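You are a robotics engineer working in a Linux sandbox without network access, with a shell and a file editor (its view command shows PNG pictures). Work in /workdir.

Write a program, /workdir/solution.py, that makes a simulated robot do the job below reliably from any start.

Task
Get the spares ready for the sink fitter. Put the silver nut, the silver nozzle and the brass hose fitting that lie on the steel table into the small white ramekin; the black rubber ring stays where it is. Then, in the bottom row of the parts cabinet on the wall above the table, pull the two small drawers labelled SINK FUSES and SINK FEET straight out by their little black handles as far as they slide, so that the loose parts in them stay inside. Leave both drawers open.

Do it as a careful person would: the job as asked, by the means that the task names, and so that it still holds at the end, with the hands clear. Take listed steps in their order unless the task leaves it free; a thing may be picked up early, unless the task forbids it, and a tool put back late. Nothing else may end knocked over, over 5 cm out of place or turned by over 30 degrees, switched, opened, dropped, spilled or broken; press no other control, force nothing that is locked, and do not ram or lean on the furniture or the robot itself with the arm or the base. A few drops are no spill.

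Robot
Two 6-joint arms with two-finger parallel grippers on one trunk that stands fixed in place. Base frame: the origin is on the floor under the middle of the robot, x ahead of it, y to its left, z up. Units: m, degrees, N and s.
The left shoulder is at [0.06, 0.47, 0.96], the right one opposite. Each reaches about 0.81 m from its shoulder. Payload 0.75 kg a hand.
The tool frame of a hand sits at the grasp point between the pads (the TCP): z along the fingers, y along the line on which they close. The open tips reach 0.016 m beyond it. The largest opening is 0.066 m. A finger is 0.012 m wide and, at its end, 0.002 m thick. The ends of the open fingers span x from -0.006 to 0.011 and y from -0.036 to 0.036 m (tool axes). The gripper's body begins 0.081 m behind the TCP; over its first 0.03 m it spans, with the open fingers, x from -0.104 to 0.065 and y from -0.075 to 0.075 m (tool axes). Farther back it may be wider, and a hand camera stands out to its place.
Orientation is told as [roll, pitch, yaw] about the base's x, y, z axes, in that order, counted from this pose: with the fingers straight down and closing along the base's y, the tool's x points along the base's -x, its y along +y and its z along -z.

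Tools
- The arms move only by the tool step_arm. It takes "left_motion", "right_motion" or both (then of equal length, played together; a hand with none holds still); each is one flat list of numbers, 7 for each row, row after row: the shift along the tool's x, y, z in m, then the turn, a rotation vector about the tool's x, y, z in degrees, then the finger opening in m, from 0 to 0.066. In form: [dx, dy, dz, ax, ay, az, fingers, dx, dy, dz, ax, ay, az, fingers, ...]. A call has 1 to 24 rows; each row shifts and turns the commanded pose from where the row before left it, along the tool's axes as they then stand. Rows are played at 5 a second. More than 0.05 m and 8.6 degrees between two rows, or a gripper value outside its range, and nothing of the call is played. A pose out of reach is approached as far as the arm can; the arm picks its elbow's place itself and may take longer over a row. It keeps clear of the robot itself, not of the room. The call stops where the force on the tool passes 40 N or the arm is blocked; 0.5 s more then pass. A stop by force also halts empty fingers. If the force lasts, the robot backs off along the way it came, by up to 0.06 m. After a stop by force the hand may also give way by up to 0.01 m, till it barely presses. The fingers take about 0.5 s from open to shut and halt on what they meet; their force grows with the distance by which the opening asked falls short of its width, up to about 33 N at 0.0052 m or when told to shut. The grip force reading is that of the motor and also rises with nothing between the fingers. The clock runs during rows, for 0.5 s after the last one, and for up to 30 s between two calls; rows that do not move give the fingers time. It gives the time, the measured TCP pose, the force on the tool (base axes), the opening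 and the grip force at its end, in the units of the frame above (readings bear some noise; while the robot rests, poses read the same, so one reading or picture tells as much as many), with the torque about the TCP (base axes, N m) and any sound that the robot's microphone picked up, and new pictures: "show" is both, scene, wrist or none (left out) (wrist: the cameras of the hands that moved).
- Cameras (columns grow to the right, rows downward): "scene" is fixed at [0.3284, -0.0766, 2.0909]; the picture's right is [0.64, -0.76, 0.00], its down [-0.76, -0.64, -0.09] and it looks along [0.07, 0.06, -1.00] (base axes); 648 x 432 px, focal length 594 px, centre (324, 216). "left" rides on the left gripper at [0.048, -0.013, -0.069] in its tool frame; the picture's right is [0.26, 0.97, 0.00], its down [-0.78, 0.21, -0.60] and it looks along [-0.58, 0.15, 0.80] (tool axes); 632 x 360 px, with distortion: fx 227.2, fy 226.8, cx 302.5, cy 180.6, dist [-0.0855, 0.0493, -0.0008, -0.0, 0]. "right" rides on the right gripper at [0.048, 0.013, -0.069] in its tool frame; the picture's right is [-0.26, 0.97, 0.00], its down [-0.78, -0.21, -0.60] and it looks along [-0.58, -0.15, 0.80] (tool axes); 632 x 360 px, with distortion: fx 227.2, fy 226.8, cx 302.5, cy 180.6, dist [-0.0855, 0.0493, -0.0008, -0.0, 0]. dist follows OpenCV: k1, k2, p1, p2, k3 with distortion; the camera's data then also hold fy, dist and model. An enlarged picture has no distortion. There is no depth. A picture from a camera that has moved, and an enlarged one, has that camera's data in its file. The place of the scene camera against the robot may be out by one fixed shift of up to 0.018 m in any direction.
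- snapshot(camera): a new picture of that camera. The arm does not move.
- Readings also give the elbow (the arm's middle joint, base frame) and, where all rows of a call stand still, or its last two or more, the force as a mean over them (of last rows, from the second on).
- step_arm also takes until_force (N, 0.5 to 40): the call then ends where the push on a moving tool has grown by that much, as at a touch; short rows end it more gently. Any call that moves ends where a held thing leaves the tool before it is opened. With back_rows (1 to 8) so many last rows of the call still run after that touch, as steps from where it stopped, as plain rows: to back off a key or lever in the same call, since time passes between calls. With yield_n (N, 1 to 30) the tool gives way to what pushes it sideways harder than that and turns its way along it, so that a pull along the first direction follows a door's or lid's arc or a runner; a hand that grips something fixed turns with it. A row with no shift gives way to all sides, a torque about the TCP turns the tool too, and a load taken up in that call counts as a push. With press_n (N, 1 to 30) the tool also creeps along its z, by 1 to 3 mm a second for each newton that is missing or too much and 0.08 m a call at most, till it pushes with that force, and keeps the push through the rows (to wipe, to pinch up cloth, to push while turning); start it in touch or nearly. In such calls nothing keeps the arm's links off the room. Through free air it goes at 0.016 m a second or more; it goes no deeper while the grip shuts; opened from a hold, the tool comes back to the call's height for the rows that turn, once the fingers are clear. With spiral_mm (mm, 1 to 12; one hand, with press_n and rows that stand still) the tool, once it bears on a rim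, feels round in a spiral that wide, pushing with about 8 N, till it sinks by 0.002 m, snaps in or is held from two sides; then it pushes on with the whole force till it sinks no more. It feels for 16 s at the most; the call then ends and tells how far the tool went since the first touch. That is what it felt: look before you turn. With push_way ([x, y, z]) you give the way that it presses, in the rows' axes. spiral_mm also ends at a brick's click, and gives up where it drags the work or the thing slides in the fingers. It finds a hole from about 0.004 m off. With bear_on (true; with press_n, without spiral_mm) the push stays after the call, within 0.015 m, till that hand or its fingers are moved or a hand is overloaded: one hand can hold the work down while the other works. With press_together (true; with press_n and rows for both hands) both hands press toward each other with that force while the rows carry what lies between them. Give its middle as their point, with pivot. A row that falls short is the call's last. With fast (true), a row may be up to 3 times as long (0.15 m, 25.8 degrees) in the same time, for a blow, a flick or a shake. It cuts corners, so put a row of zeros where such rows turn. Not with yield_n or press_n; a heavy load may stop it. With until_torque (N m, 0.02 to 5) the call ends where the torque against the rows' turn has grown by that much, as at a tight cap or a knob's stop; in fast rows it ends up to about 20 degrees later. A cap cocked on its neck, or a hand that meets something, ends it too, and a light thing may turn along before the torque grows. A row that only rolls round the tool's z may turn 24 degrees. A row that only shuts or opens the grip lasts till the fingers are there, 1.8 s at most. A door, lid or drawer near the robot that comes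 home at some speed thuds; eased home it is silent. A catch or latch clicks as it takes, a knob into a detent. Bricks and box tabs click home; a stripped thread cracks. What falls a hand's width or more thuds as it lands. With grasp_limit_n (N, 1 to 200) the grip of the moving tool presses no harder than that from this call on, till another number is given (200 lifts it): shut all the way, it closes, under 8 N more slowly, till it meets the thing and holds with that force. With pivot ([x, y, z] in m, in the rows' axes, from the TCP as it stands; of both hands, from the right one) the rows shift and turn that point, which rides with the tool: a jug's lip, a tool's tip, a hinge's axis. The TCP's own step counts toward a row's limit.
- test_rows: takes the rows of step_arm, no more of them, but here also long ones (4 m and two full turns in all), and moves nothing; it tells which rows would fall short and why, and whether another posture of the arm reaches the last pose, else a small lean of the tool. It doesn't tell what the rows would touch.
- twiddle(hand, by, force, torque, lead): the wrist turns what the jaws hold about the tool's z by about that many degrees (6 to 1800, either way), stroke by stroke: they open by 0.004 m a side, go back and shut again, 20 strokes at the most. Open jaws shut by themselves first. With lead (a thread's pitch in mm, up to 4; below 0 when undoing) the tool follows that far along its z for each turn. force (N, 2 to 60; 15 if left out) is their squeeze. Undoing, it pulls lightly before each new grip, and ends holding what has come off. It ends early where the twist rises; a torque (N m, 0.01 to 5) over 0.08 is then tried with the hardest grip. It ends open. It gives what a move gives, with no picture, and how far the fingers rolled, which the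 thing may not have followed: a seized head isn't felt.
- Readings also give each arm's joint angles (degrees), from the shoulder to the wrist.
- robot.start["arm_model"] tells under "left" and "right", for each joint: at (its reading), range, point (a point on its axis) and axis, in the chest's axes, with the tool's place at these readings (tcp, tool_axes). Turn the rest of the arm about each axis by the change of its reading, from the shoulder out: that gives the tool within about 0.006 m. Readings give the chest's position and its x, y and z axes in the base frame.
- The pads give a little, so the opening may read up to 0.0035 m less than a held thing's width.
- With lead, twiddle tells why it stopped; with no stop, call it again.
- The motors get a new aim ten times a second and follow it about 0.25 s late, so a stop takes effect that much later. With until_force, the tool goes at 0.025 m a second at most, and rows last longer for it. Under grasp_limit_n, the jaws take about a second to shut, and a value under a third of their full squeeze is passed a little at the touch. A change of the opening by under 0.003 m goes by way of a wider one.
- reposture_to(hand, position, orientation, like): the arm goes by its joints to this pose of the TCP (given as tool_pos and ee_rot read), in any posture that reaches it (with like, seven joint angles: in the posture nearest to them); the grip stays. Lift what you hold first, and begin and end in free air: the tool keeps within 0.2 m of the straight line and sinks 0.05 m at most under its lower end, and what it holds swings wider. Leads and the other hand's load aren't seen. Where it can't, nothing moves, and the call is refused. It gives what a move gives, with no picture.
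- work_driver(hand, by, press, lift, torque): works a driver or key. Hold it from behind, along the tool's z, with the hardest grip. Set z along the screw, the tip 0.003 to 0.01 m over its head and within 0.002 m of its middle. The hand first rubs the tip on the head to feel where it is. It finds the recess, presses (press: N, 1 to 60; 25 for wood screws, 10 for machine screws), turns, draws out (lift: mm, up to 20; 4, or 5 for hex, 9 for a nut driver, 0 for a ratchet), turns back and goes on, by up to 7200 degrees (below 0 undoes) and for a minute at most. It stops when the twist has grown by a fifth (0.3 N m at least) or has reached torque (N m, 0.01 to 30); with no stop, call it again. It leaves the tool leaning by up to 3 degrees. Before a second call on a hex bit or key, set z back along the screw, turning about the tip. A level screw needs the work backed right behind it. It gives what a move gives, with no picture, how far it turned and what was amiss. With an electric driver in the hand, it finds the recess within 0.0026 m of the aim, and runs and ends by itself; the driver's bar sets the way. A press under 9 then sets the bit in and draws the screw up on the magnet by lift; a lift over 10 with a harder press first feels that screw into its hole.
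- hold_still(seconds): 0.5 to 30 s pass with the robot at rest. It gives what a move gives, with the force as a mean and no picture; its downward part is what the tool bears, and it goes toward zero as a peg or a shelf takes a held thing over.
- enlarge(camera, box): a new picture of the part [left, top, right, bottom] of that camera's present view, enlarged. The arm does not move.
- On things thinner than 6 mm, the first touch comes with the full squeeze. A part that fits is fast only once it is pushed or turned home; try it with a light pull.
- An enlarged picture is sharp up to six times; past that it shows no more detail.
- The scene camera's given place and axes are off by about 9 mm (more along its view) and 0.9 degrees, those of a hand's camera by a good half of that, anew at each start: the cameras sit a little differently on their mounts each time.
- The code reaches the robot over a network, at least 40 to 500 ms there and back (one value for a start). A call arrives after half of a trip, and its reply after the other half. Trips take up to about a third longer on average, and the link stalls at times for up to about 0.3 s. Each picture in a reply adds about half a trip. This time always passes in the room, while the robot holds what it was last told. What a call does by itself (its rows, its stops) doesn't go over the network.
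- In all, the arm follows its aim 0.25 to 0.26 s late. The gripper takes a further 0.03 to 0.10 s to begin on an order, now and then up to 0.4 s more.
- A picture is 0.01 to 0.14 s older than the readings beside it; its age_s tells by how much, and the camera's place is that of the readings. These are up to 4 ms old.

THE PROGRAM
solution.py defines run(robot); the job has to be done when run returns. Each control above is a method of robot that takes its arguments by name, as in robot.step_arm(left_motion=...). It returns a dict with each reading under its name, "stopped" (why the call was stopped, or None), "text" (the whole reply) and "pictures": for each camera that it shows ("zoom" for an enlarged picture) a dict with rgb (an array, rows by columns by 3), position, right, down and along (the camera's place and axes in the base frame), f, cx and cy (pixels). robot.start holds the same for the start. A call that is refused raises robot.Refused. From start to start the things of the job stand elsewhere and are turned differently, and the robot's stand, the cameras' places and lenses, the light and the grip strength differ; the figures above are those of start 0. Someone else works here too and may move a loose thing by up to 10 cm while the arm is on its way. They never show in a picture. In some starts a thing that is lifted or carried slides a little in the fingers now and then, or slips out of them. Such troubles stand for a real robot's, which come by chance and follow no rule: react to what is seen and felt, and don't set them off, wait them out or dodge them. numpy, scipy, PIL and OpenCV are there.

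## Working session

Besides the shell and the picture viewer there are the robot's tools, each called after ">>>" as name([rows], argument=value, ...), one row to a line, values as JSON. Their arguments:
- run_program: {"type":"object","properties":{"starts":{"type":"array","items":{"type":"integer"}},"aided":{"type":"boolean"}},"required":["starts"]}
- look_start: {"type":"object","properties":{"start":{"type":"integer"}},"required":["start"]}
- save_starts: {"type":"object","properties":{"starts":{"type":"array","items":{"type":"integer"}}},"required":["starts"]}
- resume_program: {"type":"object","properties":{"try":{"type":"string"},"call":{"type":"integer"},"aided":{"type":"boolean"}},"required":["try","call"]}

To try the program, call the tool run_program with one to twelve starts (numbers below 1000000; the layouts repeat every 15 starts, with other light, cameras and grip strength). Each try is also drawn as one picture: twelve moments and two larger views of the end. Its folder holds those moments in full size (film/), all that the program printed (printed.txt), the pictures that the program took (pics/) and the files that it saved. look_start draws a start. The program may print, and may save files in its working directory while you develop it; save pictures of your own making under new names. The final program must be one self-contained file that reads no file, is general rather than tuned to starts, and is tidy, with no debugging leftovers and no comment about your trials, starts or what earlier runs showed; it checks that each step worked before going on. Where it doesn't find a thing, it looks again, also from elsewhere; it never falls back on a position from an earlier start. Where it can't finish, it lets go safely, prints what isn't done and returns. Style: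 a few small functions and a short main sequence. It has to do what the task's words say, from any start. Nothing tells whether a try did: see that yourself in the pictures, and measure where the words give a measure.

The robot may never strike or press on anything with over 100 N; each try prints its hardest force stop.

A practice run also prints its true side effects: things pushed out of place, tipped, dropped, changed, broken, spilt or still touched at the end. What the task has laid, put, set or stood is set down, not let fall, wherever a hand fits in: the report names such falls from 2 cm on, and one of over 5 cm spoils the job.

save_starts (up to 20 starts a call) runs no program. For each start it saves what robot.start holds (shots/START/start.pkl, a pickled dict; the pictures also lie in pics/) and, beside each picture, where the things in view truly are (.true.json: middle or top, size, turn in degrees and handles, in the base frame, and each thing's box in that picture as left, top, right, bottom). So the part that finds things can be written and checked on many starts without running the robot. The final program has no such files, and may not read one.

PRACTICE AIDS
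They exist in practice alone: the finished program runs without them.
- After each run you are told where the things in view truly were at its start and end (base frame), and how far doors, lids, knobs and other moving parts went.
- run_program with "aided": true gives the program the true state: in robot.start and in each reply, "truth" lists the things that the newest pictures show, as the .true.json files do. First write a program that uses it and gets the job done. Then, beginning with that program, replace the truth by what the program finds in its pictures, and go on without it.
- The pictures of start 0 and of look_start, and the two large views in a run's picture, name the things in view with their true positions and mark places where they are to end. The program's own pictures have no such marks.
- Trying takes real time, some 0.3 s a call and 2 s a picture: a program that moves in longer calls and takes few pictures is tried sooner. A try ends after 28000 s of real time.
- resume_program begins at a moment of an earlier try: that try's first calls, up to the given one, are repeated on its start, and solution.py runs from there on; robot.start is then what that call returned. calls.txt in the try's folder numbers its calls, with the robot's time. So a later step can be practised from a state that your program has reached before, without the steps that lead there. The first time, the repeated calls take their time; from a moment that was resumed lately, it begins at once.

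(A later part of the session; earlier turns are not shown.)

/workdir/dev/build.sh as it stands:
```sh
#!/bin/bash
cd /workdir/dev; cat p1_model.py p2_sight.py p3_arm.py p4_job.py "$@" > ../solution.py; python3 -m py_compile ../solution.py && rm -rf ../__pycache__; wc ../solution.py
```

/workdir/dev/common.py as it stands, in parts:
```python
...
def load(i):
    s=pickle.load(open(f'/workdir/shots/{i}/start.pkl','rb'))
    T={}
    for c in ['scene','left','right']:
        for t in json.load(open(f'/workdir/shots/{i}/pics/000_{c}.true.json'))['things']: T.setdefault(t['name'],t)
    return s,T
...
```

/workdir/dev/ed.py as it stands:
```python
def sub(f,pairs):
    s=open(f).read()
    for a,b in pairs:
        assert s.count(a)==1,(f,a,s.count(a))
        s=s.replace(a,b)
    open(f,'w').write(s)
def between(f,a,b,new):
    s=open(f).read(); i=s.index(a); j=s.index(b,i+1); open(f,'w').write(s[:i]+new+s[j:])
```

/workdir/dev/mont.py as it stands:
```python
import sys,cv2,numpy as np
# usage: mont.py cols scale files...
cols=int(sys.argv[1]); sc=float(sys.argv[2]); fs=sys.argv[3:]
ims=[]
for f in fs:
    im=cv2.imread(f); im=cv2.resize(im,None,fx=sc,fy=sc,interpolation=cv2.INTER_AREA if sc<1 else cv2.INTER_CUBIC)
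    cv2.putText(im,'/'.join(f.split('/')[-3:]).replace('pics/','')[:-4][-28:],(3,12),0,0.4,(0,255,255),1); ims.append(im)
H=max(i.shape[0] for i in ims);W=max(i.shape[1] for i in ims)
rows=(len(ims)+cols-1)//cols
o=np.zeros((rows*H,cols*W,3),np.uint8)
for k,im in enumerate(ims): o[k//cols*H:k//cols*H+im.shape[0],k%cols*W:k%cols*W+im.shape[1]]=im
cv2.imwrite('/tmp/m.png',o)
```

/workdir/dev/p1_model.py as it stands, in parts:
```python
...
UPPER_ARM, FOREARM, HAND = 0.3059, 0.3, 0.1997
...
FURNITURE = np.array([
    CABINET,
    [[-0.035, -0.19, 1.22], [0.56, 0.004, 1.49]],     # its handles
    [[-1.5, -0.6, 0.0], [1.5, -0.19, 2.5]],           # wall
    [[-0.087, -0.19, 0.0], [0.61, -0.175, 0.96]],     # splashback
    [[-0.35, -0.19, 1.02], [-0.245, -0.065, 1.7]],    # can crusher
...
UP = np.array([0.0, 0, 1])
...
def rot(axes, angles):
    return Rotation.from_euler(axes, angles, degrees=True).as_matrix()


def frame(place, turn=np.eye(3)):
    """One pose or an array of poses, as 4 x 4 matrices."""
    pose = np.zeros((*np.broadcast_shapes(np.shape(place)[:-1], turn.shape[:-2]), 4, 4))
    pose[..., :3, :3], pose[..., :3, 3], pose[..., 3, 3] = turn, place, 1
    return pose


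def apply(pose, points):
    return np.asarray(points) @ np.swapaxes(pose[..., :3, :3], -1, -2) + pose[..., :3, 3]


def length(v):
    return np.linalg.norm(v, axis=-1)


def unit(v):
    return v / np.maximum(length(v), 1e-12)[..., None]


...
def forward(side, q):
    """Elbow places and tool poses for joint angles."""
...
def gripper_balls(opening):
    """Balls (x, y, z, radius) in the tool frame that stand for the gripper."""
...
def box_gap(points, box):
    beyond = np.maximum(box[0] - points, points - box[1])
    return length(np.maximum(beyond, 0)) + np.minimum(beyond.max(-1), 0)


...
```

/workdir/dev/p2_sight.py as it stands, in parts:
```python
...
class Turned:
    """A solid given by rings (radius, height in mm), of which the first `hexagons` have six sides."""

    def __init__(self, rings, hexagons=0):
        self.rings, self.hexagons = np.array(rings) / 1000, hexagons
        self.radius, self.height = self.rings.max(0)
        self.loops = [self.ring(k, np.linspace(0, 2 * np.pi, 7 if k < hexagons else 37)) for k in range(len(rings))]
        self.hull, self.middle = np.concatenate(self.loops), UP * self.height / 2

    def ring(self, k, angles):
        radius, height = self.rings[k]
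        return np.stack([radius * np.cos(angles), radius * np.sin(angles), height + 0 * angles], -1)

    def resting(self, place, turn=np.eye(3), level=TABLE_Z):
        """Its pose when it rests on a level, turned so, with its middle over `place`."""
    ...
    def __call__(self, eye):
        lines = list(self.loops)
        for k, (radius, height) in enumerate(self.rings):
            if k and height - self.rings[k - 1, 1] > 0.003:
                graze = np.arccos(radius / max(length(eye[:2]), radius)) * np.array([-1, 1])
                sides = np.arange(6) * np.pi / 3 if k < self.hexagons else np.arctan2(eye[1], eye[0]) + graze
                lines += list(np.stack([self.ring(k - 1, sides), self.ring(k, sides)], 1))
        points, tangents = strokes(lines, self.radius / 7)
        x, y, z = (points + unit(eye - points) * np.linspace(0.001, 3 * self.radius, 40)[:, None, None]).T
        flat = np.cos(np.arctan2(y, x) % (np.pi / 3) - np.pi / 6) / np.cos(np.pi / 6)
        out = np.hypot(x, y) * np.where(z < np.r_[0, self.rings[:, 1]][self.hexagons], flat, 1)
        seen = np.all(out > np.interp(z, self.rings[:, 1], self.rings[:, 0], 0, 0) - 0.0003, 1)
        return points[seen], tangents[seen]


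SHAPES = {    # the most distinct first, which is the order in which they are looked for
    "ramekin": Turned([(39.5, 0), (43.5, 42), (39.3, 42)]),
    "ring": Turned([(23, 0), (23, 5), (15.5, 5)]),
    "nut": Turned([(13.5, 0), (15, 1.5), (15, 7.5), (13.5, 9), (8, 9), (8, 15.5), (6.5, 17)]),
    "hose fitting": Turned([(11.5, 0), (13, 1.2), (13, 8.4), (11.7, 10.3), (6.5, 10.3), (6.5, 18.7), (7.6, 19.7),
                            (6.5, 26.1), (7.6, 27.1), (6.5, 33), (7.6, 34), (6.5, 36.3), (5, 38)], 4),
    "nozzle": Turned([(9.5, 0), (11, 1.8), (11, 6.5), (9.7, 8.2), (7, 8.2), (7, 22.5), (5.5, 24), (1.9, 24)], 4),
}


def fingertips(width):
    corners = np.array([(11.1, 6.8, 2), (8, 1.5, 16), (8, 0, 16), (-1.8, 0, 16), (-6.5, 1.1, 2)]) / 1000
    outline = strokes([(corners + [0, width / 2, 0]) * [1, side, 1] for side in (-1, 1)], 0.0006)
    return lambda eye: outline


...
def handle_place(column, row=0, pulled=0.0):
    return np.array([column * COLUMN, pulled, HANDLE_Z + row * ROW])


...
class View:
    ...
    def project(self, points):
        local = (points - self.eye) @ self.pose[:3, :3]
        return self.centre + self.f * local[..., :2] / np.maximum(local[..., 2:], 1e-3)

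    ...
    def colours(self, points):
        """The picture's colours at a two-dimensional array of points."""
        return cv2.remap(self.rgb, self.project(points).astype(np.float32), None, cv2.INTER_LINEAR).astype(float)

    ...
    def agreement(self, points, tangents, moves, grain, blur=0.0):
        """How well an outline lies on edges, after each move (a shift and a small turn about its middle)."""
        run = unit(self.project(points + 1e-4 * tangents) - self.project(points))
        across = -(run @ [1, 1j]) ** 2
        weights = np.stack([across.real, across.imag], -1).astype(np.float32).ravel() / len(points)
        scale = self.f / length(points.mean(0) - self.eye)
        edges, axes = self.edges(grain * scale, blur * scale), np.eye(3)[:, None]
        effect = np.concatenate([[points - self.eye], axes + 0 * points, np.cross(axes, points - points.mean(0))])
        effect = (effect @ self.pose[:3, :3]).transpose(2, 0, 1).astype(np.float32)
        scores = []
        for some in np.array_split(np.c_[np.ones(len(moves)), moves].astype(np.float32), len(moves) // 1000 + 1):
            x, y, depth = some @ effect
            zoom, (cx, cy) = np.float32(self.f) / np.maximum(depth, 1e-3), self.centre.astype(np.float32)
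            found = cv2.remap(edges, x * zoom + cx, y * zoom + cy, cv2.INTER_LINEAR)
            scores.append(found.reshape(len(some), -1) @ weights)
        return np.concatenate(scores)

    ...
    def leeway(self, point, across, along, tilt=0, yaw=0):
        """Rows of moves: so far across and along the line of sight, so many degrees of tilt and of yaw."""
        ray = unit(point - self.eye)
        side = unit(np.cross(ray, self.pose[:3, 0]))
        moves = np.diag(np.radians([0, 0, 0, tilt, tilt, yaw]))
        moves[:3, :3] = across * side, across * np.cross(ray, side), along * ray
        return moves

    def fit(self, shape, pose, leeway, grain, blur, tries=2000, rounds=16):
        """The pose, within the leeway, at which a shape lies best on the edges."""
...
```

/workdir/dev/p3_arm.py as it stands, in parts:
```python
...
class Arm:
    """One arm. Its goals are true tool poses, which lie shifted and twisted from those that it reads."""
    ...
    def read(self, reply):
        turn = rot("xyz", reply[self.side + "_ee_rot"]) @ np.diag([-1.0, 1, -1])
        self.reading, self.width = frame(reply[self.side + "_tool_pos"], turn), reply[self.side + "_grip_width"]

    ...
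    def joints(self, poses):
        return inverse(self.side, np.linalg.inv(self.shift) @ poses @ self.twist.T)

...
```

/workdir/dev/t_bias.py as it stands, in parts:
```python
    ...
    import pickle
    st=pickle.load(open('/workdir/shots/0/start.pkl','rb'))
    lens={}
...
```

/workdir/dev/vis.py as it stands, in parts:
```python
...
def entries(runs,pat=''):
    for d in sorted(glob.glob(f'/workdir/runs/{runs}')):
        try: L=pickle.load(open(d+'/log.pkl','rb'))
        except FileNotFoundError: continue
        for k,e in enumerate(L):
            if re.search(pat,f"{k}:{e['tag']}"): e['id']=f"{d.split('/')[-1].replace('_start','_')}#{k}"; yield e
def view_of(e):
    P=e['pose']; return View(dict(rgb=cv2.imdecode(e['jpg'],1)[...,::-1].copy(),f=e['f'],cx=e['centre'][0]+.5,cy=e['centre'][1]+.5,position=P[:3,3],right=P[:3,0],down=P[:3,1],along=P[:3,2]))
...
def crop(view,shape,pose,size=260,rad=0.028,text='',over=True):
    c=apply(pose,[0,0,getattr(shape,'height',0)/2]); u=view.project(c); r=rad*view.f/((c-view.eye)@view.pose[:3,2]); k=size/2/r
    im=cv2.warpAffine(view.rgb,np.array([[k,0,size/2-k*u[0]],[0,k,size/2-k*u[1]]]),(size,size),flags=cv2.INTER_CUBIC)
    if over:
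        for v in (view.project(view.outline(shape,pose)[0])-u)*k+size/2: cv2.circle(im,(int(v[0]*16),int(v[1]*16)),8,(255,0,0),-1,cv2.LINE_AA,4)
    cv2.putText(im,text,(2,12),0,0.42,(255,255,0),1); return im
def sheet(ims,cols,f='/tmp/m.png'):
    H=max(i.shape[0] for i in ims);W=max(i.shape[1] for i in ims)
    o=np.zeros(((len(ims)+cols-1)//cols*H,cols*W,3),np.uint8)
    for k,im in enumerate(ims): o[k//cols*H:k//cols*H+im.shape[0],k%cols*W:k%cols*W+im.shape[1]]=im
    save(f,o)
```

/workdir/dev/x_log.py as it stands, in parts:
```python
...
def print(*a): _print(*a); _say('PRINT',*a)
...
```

View /tmp/m.png

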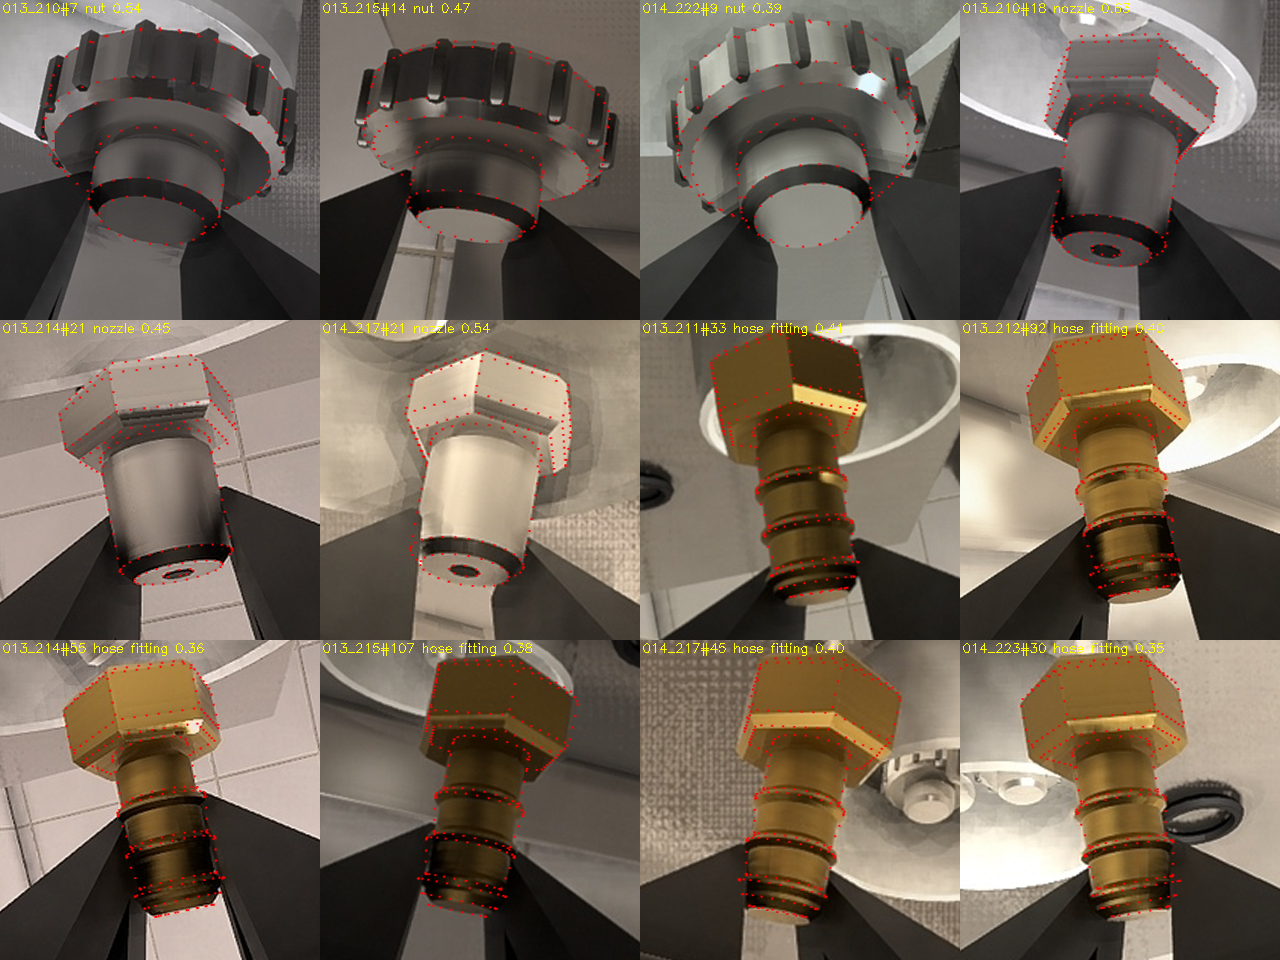

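```bash
cd /workdir/dev; export OMP_NUM_THREADS=1 OPENBLAS_NUM_THREADS=1; cat ed.py; python3 - <<'E'
from ed import *
sub('p2_sight.py',[
('''    """A solid given by rings (radius, height in mm), of which the first `hexagons` have six sides."""

    def __init__(self, rings, hexagons=0):
        self.rings, self.hexagons = np.array(rings) / 1000, hexagons
''','''    """A solid given by rings (radius, height in mm), of which the first `hexagons` have six sides."""

    def __init__(self, rings, hexagons=0, ribs=()):
        self.rings, self.hexagons = np.array(rings) / 1000, hexagons
        self.ribs = [np.array(edge) / 1000 @ rot("z", angle) for edge in ribs for angle in range(0, 360, 30)]
'''),
("        lines = list(self.loops)\n","        lines = self.loops + self.ribs\n"),
('''        run = unit(self.project(points + 1e-4 * tangents) - self.project(points))
        across = -(run @ [1, 1j]) ** 2
        weights = np.stack([across.real, across.imag], -1).astype(np.float32).ravel() / len(points)
''','''        run = (self.project(points + 1e-4 * tangents) - self.project(points)) @ [1, 1j]
        spans = length(np.cross(tangents, unit(points - self.eye)))
        across = -np.exp(2j * np.angle(run)) * spans / spans.sum()
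        weights = np.stack([across.real, across.imag], -1).astype(np.float32).ravel()
'''),
])
E
cat > t_dims2.py <<'E'
import sys; sys.path.insert(0,'/workdir/dev')
from vis import *
name=sys.argv[1]
def mk(d):
    if name=='nut': return Turned([(13.5,0),(15,d[0]),(15,d[1]),(d[2],9),(d[3],9),(d[4],d[5]),(d[4],d[6]),(d[7],17)],0,[[(d[8],s*d[9],d[10]),(d[8],s*d[9],d[11])] for s in(-1,1)])
    if name=='nozzle': return Turned([(d[0],0),(11,d[1]),(11,d[2]),(d[0],d[3]),(d[4],d[3]),(d[5],d[6]),(d[5],d[7]),(d[8],24),(d[9],24)],4)
    if name=='hose fitting':
        return Turned([(d[0],0),(13,d[1]),(13,d[2]),(d[0],d[3]),(d[4],d[3]),(d[5],d[6])]+[p for z in d[7:10] for p in((d[5],z-d[10]),(d[11],z),(d[5],z+d[10]))]+[(d[5],d[12]),(d[13],38)],4)
    return Turned([(d[0],d[1]),(d[2],d[3]),(d[4],d[3])])
d=np.array({'nut':[1.5,7.5,13.5,6.5,8,10.5,15.5,6.5,15.4,0.7,1.5,7.5],'nozzle':[9.5,1.5,6.5,8,5.5,7,9.5,22.5,5.5,1.9],
 'hose fitting':[11.5,1.5,8.5,10,5,6.4,11.5,19.5,26.7,33.5,0.9,7.3,36.5,5],'ramekin':[38.1,1.5,42,42,37.9]}[name],float)
S={'nut':0.995,'nozzle':1.008,'hose fitting':0.959,'ramekin':0.965}[name]
old={}; exec(open('old/v12/p1_model.py').read()+open('old/v12/p2_sight.py').read(),old)
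es=[e for e in entries('01[34]_start2*',':'+name) if 'NO' not in e['tag'] and e['fit'][2,2]>.9 and float(e['tag'].split()[-1])>(0.57 if name=='ramekin' else 0.4) and (e['reach']>0.02 if name=='ramekin' else 0.01<e['reach'])]
es=es[::max(1,len(es)//24)][:24]; print(len(es))
data=[]
for e in es:
    v=view_of(e); P=e['fit'].copy(); m=apply(P,SHAPES[name].middle); P[:3,3]+=(S-1)*(m-v.eye); data.append([v,P,e['id'],P.copy()])
G=0.0006 if name=='ramekin' else 0.0003
def locate(v,sh,pose):
    pose=v.fit(sh,pose,v.leeway(apply(pose,sh.middle),.002,.0004,5,16),G,2*G,6000).pose
    return pose
for it in range(3):
    sh=mk(d)
    for e in data: e[1]=locate(e[0],sh,e[3])
    def score(d):
        sh=mk(d); return np.mean([v.fit(sh,pose,v.leeway(apply(pose,sh.middle),.0006,.0001,1.5,1),G,G/2,150,2).score for v,pose,_,_ in data])
    best=score(d); print('start',round(best,3))
    for k in range(len(d)):
        for st in ((1,-1) if name=='ramekin' else ())+((.5,-.5,.2,-.2) if it<1 else (.2,-.2)):
            d2=d.copy(); d2[k]+=st; s=score(d2)
            if s>best: best,d=s,d2
    print(name,it,round(best,3),d.round(2).tolist(),flush=True)
ims=[]; sh=mk(d); ratio=[]; sc=[]
for v,pose,tag,P in data:
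    f=v.fit(sh,pose,v.leeway(pose[:3,3],.003,.012,5,10),G,G,4000); ratio.append(length(apply(f.pose,sh.middle)-v.eye)/length(apply(P,sh.middle)-v.eye)); sc.append(f.score)
    ims.append(crop(v,sh,f.pose,text=tag+' %.2f'%f.score,size=320,rad=0.06 if name=='ramekin' else .024))
print('range ratio',np.round(np.percentile(ratio,[10,50,90]),3),'scores',np.round(np.percentile(sc,[0,10,50,90]),2),'old',np.round(np.percentile([float(e['tag'].split()[-1]) for e in es],[0,10,50,90]),2))
sheet(ims[1::6][:4],4,f'/tmp/{name[:3]}.png')
E
(timeout 560 python3 t_dims2.py nut > /tmp/nut.txt; timeout 250 python3 t_dims2.py ramekin > /tmp/ram.txt) & (timeout 560 python3 t_dims2.py "hose fitting" > /tmp/hos.txt; timeout 250 python3 t_dims2.py nozzle > /tmp/noz.txt); wait; cat /tmp/{nut,ram,hos,noz}.txt; python3 mont.py 1 1 /tmp/{nut,noz,hos,ram}.png
```

```text
def sub(f,pairs):
    s=open(f).read()
    for a,b in pairs:
        assert s.count(a)==1,(f,a,s.count(a))
        s=s.replace(a,b)
    open(f,'w').write(s)
def between(f,a,b,new):
    s=open(f).read(); i=s.index(a); j=s.index(b,i+1); open(f,'w').write(s[:i]+new+s[j:])
24
start 0.475
nut 0 0.487 [1.5, 7.5, 13.5, 6.2, 8.0, 10.5, 15.3, 6.5, 15.1, 0.5, 1.3, 7.0]
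start 0.487
nut 1 0.489 [1.3, 7.5, 13.5, 6.0, 8.0, 10.5, 15.3, 6.5, 15.1, 0.5, 1.3, 7.0]
start 0.49
nut 2 0.491 [1.3, 7.5, 13.5, 6.0, 8.0, 10.5, 15.3, 6.5, 15.1, 0.5, 1.1, 7.0]
range ratio [0.972 1.004 1.01 ] scores [0.4  0.44 0.47 0.66] old [0.41 0.44 0.48 0.68]
20
start 0.639
ramekin 0 0.642 [38.1, 2.0, 42.0, 42.0, 37.9]
start 0.641
ramekin 1 0.643 [38.1, 2.2, 42.0, 42.0, 37.9]
start 0.643
ramekin 2 0.643 [38.1, 2.2, 42.0, 42.0, 37.9]
range ratio [0.994 0.999 1.002] scores [0.58 0.59 0.65 0.73] old [0.58 0.59 0.64 0.72]
24
start 0.428
hose fitting 0 0.48 [11.0, 1.2, 8.5, 10.2, 4.3, 6.2, 11.8, 19.2, 26.4, 33.5, 0.9, 7.5, 37.2, 5.0]
start 0.486
hose fitting 1 0.493 [11.0, 1.2, 8.5, 10.2, 4.1, 6.4, 11.8, 19.2, 26.4, 33.5, 0.9, 7.5, 37.2, 5.0]
start 0.492
hose fitting 2 0.494 [11.0, 1.2, 8.5, 10.2, 3.9, 6.4, 11.8, 19.2, 26.4, 33.5, 0.9, 7.5, 37.2, 5.0]
range ratio [0.996 1.006 1.02 ] scores [0.39 0.46 0.51 0.54] old [0.41 0.41 0.49 0.55]
24
start 0.514
nozzle 0 0.542 [9.7, 1.5, 6.2, 8.2, 5.0, 7.0, 9.5, 22.5, 5.5, 1.9]
start 0.537
nozzle 1 0.538 [9.7, 1.5, 6.2, 8.2, 4.8, 7.0, 9.5, 22.5, 5.5, 2.1]
start 0.543
nozzle 2 0.544 [9.7, 1.5, 6.2, 8.2, 4.6, 7.0, 9.5, 22.5, 5.5, 2.1]
range ratio [0.994 0.998 1.   ] scores [0.31 0.46 0.53 0.69] old [0.42 0.43 0.48 0.67]
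```

View /tmp/m.png

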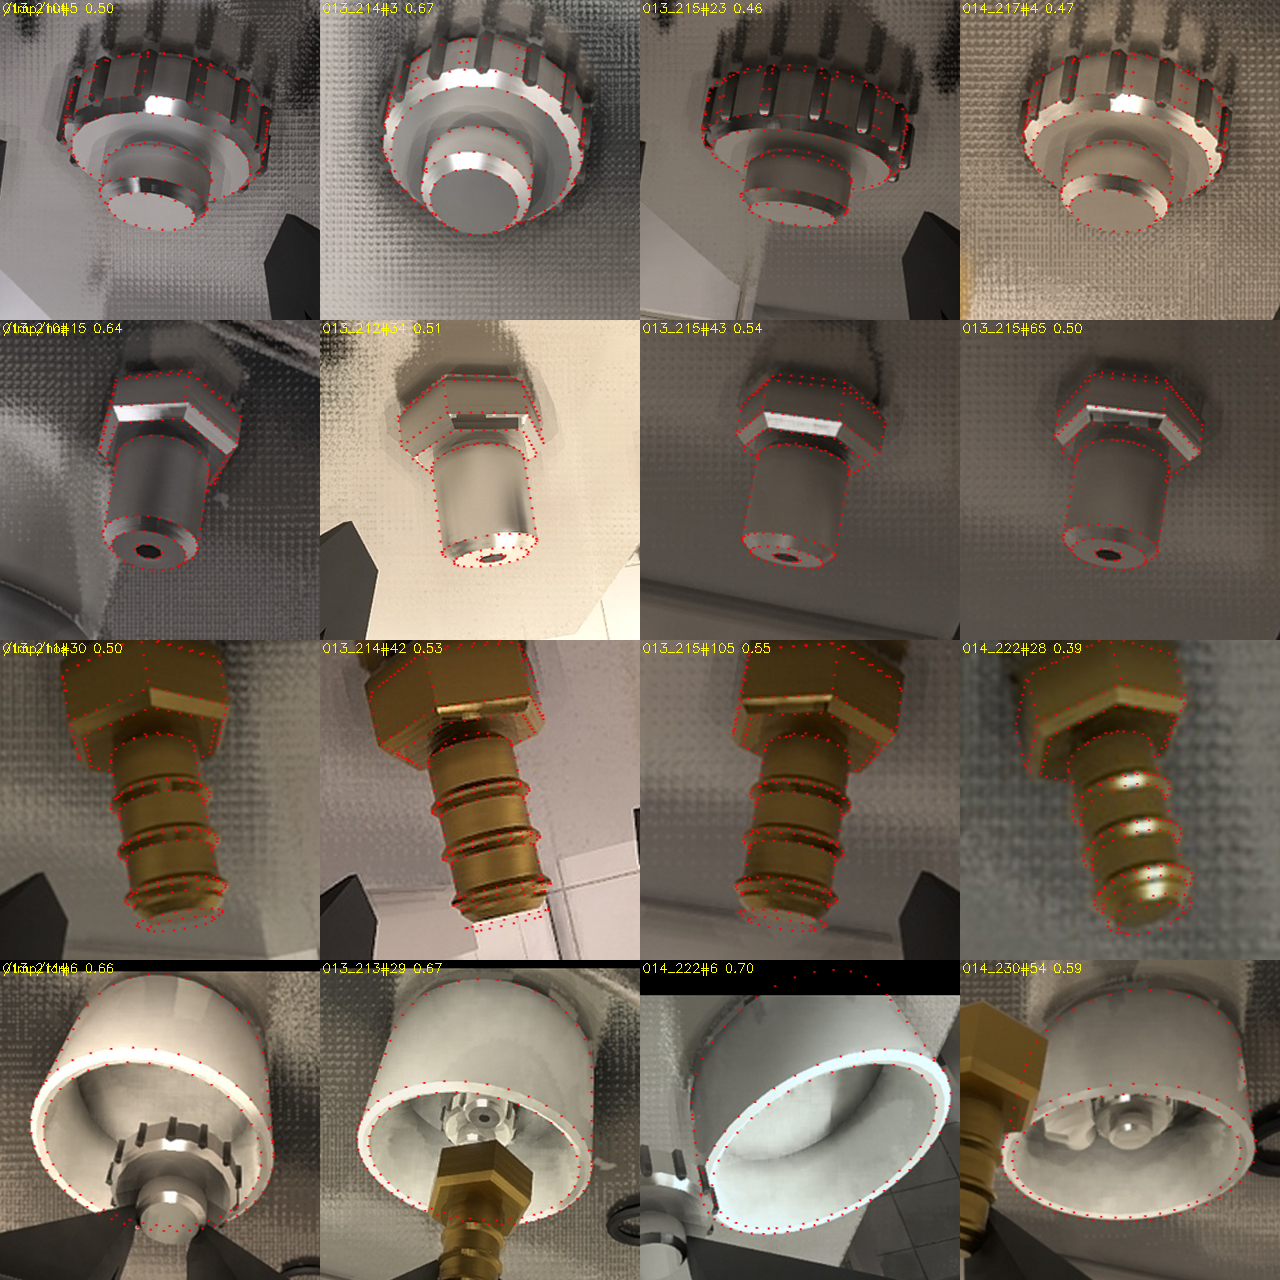

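```bash
cd /workdir/dev; export OMP_NUM_THREADS=1 OPENBLAS_NUM_THREADS=1; python3 - <<'E'
from ed import *
sub('p2_sight.py',[("for angle in range(0, 360, 30)]","for angle in np.arange(RIBS) * 360 / RIBS]")])
sub('t_dims2.py',[("name=sys.argv[1]\n","name=sys.argv[1]; import vis; vis.RIBS=int(sys.argv[2]); N=int(sys.argv[3])\n"),("for it in range(3):","for it in range(N):"),("    for k in range(len(d)):","    for k in range(len(d) if N>1 else 0):"),
("(d[13],38)],4)","(d[13],d[14])],4)"),("[11.5,1.5,8.5,10,5,6.4,11.5,19.5,26.7,33.5,0.9,7.3,36.5,5]","[11.3,1.4,8.5,10,5,6.4,11.5,18.8,25.8,32.6,0.9,7.4,35,5,36.5]")])
E
sed -i '1a RIBS=12' vis.py
(for n in 13 14 15 16; do echo $n; python3 t_dims2.py nut $n 1; done > /tmp/nut.txt) & (timeout 560 python3 t_dims2.py "hose fitting" 12 3 > /tmp/hos.txt); wait; cat /tmp/{nut,hos}.txt
```

```text
13
24
start 0.471
nut 0 0.471 [1.5, 7.5, 13.5, 6.5, 8.0, 10.5, 15.5, 6.5, 15.4, 0.7, 1.5, 7.5]
range ratio [0.98  1.006 1.011] scores [0.39 0.42 0.46 0.61] old [0.41 0.44 0.48 0.68]
14
24
start 0.471
nut 0 0.471 [1.5, 7.5, 13.5, 6.5, 8.0, 10.5, 15.5, 6.5, 15.4, 0.7, 1.5, 7.5]
range ratio [0.975 1.008 1.017] scores [0.38 0.42 0.47 0.61] old [0.41 0.44 0.48 0.68]
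15
24
start 0.485
nut 0 0.485 [1.5, 7.5, 13.5, 6.5, 8.0, 10.5, 15.5, 6.5, 15.4, 0.7, 1.5, 7.5]
range ratio [0.981 1.01  1.018] scores [0.4  0.42 0.47 0.63] old [0.41 0.44 0.48 0.68]
16
24
start 0.481
nut 0 0.481 [1.5, 7.5, 13.5, 6.5, 8.0, 10.5, 15.5, 6.5, 15.4, 0.7, 1.5, 7.5]
range ratio [0.98  1.009 1.013] scores [0.4  0.4  0.46 0.63] old [0.41 0.44 0.48 0.68]
24
start 0.5
hose fitting 0 0.537 [11.5, 1.2, 8.3, 10.0, 4.3, 6.4, 11.3, 18.8, 26.0, 33.1, 0.9, 7.4, 34.8, 4.8, 36.3]
start 0.535
hose fitting 1 0.542 [11.5, 1.0, 8.3, 10.0, 4.1, 6.4, 11.5, 18.8, 26.0, 33.1, 0.9, 7.4, 34.8, 4.6, 36.3]
start 0.543
hose fitting 2 0.545 [11.5, 1.0, 8.3, 10.0, 3.9, 6.4, 11.5, 18.8, 26.0, 33.1, 0.9, 7.4, 34.8, 4.8, 36.3]
range ratio [0.992 1.005 1.011] scores [0.41 0.48 0.56 0.6 ] old [0.41 0.41 0.49 0.55]
```

```bash
cd /workdir/dev; export OMP_NUM_THREADS=1 OPENBLAS_NUM_THREADS=1; python3 - <<'E'
import sys; sys.path.insert(0,'/workdir/dev')
from vis import *
es=[e for e in entries('01[34]_start2*',':nut') if 'NO' not in e['tag'] and float(e['tag'].split()[-1])>0.45 and e['reach']<0.02][::4][:10]
ims=[]
for e in es:
    v=view_of(e); P=e['fit']; eye=apply(np.linalg.inv(P),v.eye); a0=np.arctan2(eye[1],eye[0])
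    a,z=np.meshgrid(a0+np.radians(np.linspace(-90,90,900)),np.linspace(0,0.009,70))
    im=v.colours(apply(P,np.stack([.0156*np.cos(a),.0156*np.sin(a),z],-1))).astype(np.uint8)
    for k in range(0,900,50): im[:6,k]=(255,0,0)
    ims.append(im)
sheet(ims,1)
E
```

```text
(no output)
```

View /tmp/m.png

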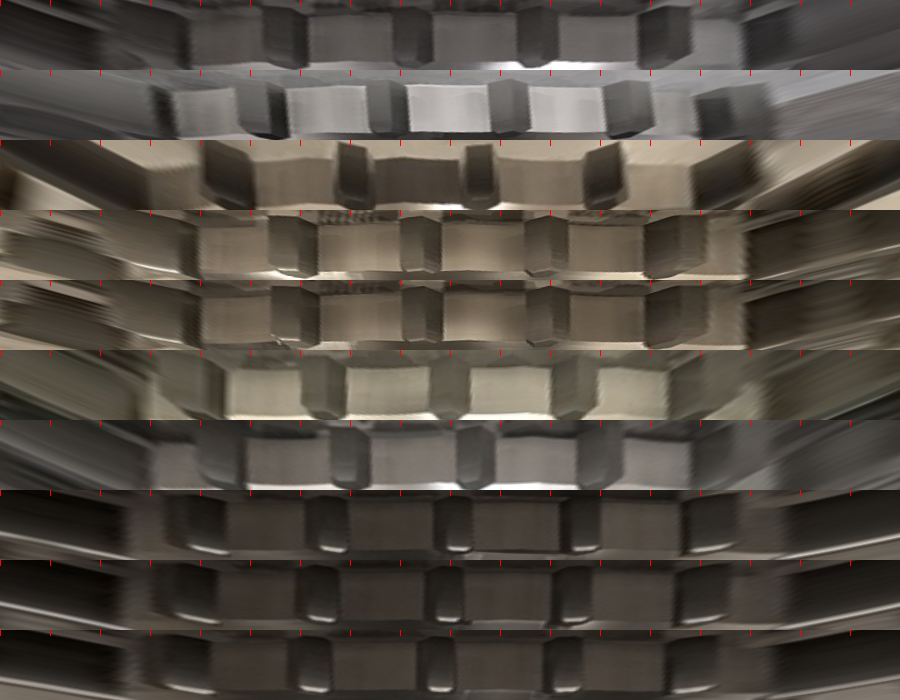

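```bash
cd /workdir/dev; export OMP_NUM_THREADS=1 OPENBLAS_NUM_THREADS=1; sed -i 's/15.4,0.7,1.5,7.5\]/15.4,1.0,1.2,7.8]/' t_dims2.py; (timeout 560 python3 t_dims2.py nut 15 2 > /tmp/a.txt) & (sleep 8; timeout 560 python3 t_dims2.py nut 14 2 > /tmp/b.txt); wait; cat /tmp/a.txt /tmp/b.txt
```

```text
24
start 0.442
nut 0 0.492 [1.0, 7.5, 13.5, 6.3, 8.0, 10.7, 15.3, 6.5, 15.7, 1.2, 1.7, 7.3]
start 0.491
nut 1 0.496 [0.8, 7.3, 13.5, 6.1, 8.0, 10.5, 15.3, 6.5, 15.7, 1.2, 1.5, 7.3]
range ratio [0.981 1.005 1.018] scores [0.43 0.46 0.52 0.6 ] old [0.41 0.44 0.48 0.68]
24
start 0.433
nut 0 0.505 [1.0, 7.5, 13.5, 6.2, 8.0, 10.5, 15.3, 6.5, 14.9, 1.2, 1.5, 7.5]
start 0.521
nut 1 0.525 [1.2, 7.3, 13.5, 6.0, 8.0, 10.5, 15.3, 6.5, 14.9, 1.2, 1.3, 7.3]
range ratio [0.989 1.004 1.015] scores [0.42 0.44 0.52 0.65] old [0.41 0.44 0.48 0.68]
```

```bash
cd /workdir/dev; export OMP_NUM_THREADS=1 OPENBLAS_NUM_THREADS=1; python3 - <<'E'
from ed import *
sub('p2_sight.py',[("np.arange(RIBS) * 360 / RIBS]","np.arange(14) * 360 / 14]")])
between('p2_sight.py','SHAPES = {','def fingertips','''SHAPES = {    # the most distinct first, which is the order in which they are looked for
    "ramekin": Turned([(38.1, 2), (42, 42), (37.9, 42)]),
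    "ring": Turned([(23, 0), (23, 5), (15.5, 5)]),
    "nut": Turned([(13.5, 0), (15, 1.3), (15, 7.4), (13.5, 9), (6.2, 9), (8, 10.5), (8, 15.3), (6.5, 17)],
                  ribs=[[(15, y, 1.3), (15, y, 7.4)] for y in (-1.2, 1.2)]),
    "hose fitting": Turned([(11.5, 0), (13, 1.1), (13, 8.3), (11.5, 10), (4.3, 10), (6.4, 11.5),
                            *[(6.4 + (step == 0), z + step) for z in (18.8, 26, 33.1) for step in (-0.9, 0, 0.9)],
                            (6.4, 34.8), (4.8, 36.3)], 4),
    "nozzle": Turned([(9.7, 0), (11, 1.5), (11, 6.3), (9.7, 8.2), (5, 8.2), (7, 9.5), (7, 22.5), (5.5, 24), (2, 24)], 4),
}


''')
E
sed -i '2d' vis.py; cat t_flow.py | head -60; python3 - <<'E'
import sys; sys.path.insert(0,'/workdir/dev')
from vis import *
class W(World):
    def __init__(s,o): s.room=frame(o,rot('z',45)); s.things={}; s.stowed={}; s.pulled={}
st=pickle.load(open('/workdir/shots/0/start.pkl','rb'))
class Rb: start=st
for o in ([0.488,-0.166,0],[0.559,-0.237,0]):
  w=W(o); w.robot=Rb; a=Arm('right',w)
  for pitch,head in((25,35),(25,42),(25,50),(32,42),(18,42)):
    for col in (1,0):
        s=''
        for out in (0,0.065,0.13):
            P=w.room@frame(handle_place(col,0,out),rot("XZX",[-pitch,head,90]))@frame([-0.003,0,-0.006])
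            q=a.joints(P); balls=gripper_balls(0.032); balls=balls[balls[:,3]>0]
            el,tool=forward('right',q); pts=np.r_[apply(tool,balls[:,:3]),np.linspace(el,apply(tool,-HAND*UP),8)]; rad=np.r_[balls[:,3],[0.045]*8]
            loc=apply(np.linalg.inv(w.room),pts); g=min((box_gap(loc,b)-rad).min() for b in FURNITURE)
            s+=f" | q{np.degrees(q).round()[1:5]} gap {g*1000:.0f}"
        print(o[0],pitch,head,col,re.sub(r'\s+',' ',s.replace('.','')))
E
```

```text
# dry run on a purely kinematic stand-in: catches Python errors and planning dead ends only
import sys,os
os.chdir('/tmp'); sys.path.insert(0,'/workdir/dev')
for f in ('p1_model','p2_sight','p3_arm','p4_job'): exec(compile(open(f'/workdir/dev/{f}.py').read(),f'/workdir/dev/{f}.py','exec'))
from common import load,origin,RC
NAMES={'nut':'wash arm nut','nozzle':'rinse nozzle','hose fitting':'hose tail','ramekin':'ramekin'}
s0,T=load(int(sys.argv[1]))
class Fake:
    class Refused(Exception): pass
    def __init__(s):
        s.start=s0; s.pose={k:frame(s0[k+'_tool_pos'],rot('xyz',s0[k+'_ee_rot'])@np.diag([-1.,1,-1])) for k in SHOULDER}; s.w={k:.066 for k in SHOULDER}; s.t=0; s.aim=dict(s.pose)
        s.cam={k:np.linalg.inv(s.pose[k])@View(s0['pictures'][k]).pose for k in SHOULDER}
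    def rep(s):
        r=dict(stopped=None,text='',time=s.t)
        for k,P in s.pose.items():
            r[k+'_tool_pos']=P[:3,3]; r[k+'_ee_rot']=Rotation.from_matrix(P[:3,:3]@np.diag([-1.,1,-1])).as_euler('xyz',degrees=True); r[k+'_grip_width']=s.w[k]
        return r
    def step_arm(s,**kw):
        for k in SHOULDER:
            rows=np.reshape(kw.get(k+'_motion',[]),(-1,7)); assert len(rows)<=24
            for r in rows:
                assert length(r[:3])<=.05 and length(r[3:6])<=8.6
                s.aim[k]=s.aim[k]@frame(r[:3],Rotation.from_rotvec(r[3:6],degrees=True).as_matrix()); s.w[k]=max(r[6],.014); s.t+=.2
                c,q=inverse(k,s.aim[k]),inverse(k,s.pose[k]); b=float(os.environ.get('K',1.05))*np.radians([0.13,0.45+1.05*length((s.pose[k][:3,3]-SHOULDER[k])[:2]),0.3,0.1,0.17,0.05])
                s.pose[k]=forward(k,np.clip(q,c-b,c+b))[1]
                if s.pose[k][2,3]>1.15 and r[6]==0 and (s.pose[k][:3,3]-origin(T))@RC[:,1]>.128: s.pose[k][:3,3]-=RC[:,1]*((s.pose[k][:3,3]-origin(T))@RC[:,1]-.128)
        s.t+=.7; return s.rep()
    def reposture_to(s,hand,position,orientation,like): s.aim[hand]=s.pose[hand]=frame(position,rot('xyz',orientation)@np.diag([-1.,1,-1])); return s.rep()
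    def snapshot(s,camera): return dict(pictures={camera:s0['pictures'][camera]})
    def enlarge(s,camera,box):
        p=dict(s0['pictures'][camera]); H,W=p['rgb'].shape[:2]; assert 0<=box[0]<box[2]<=W and 0<=box[1]<box[3]<=H,box
        k=W/(box[2]-box[0]); p['rgb']=cv2.resize(p['rgb'][box[1]:box[3],box[0]:box[2]],(W,H),interpolation=cv2.INTER_CUBIC); p['f']*=k; p['cx']=(p['cx']-box[0])*k; p['cy']=(p['cy']-box[1])*k
        if camera!='scene':
            C=s.pose[camera]@s.cam[camera]; p.update(position=C[:3,3],right=C[:3,0],down=C[:3,1],along=C[:3,2])
        return dict(pictures=dict(zoom=p))
real=View.fit
def fit(v,shape,pose,leeway,grain,blur,tries=0,rounds=0):
    real(v,shape,pose,leeway,grain,blur,50,1); return Fit(.6,5+(pose[2,2]>.99),pose)
View.fit=fit; right_colour=lambda *a:True
label_misfit=lambda v,room,h,text:0.2 if (text=='SINK FEET')==(h[0]<.05) else .6
def find_room(w): w.room=frame(origin(T),RC); w.correction=np.eye(4); w.eye=s0['pictures']['scene']['position']; w.first=True
World.find_room=find_room
def survey(w,names=None):
    w.table_view()
    if w.first:
        for k,n in NAMES.items():
            if n in T and k not in sys.argv[2:]: w.things[k]=SHAPES[k].resting(np.array(T[n]['centre']))
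    w.first=False; return {}
World.survey=survey
exec(compile(open('/workdir/dev/x_log.py').read(),'/workdir/dev/x_log.py','exec'))
run(Fake())
0.488 25 35 1  | q[ 43 53 64 -64] gap 2 | q[ 46 47 67 -69] gap 65 | q[ 51 38 69 -74] gap 130
0.488 25 35 0  | q[ 22 85 61 -71] gap 53 | q[ 25 81 65 -78] gap 109 | q[ 29 74 67 -84] gap 166
0.488 25 42 1  | q[ 38 59 62 -56] gap -12 | q[ 40 55 66 -62] gap 49 | q[ 45 48 69 -68] gap 113
0.488 25 42 0  | q[ 18 89 58 -63] gap 50 | q[ 20 86 63 -70] gap 103 | q[ 25 80 67 -77] gap 155
0.488 25 50 1  | q[ 33 65 59 -47] gap -16 | q[ 35 62 64 -54] gap 30 | q[ 39 56 68 -59] gap 94
0.488 25 50 0  | q[ 14 93 54 -52] gap 47 | q[ 16 90 61 -60] gap 96 | q[ 19 85 66 -68] gap 141
0.488 32 42 1  | q[ 38 62 54 -58] gap -13 | q[ 40 58 58 -63] gap 48 | q[ 44 52 62 -68] gap 112
0.488 32 42 0  | q[ 19 91 51 -65] gap 49 | q[ 21 88 56 -71] gap 99 | q[ 25 83 60 -77] gap 152
0.488 18 42 1  | q[ 38 56 71 -56] gap -11 | q[ 40 52 74 -62] gap 50 | q[ 45 44 76 -68] gap 114
0.488 18 42 0  | q[ 17 86 66 -61] gap 51 | q[ 20 83 70 -69] gap 107 | q[ 24 77 73 -76] gap 156
0.559 25 35 1  | q[ 42 54 60 -54] gap 2 | q[ 42 54 63 -60] gap 65 | q[ 44 51 66 -66] gap 130
0.559 25 35 0  | q[ 21 85 53 -59] gap 53 | q[ 21 86 58 -67] gap 109 | q[ 23 83 63 -74] gap 166
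0.559 25 42 1  | q[ 38 59 56 -46] gap -12 | q[ 37 60 60 -53] gap 49 | q[ 39 58 64 -59] gap 113
0.559 25 42 0  | q[ 18 89 48 -51] gap 50 | q[ 17 90 55 -58] gap 103 | q[ 19 88 61 -66] gap 155
0.559 25 50 1  | q[ 34 64 50 -37] gap -16 | q[ 33 65 56 -44] gap 30 | q[ 34 64 62 -50] gap 94
0.559 25 50 0  | q[ 15 92 40 -41] gap 47 | q[ 13 93 50 -48] gap 96 | q[ 14 92 58 -56] gap 141
0.559 32 42 1  | q[ 39 61 47 -48] gap -13 | q[ 38 62 52 -54] gap 48 | q[ 39 61 56 -60] gap 112
0.559 32 42 0  | q[ 19 91 40 -54] gap 49 | q[ 18 92 47 -61] gap 99 | q[ 19 90 53 -68] gap 152
0.559 18 42 1  | q[ 37 57 66 -45] gap -11 | q[ 37 57 69 -52] gap 50 | q[ 39 55 72 -59] gap 114
0.559 18 42 0  | q[ 17 87 57 -48] gap 51 | q[ 17 87 63 -56] gap 107 | q[ 18 85 68 -65] gap 156
```

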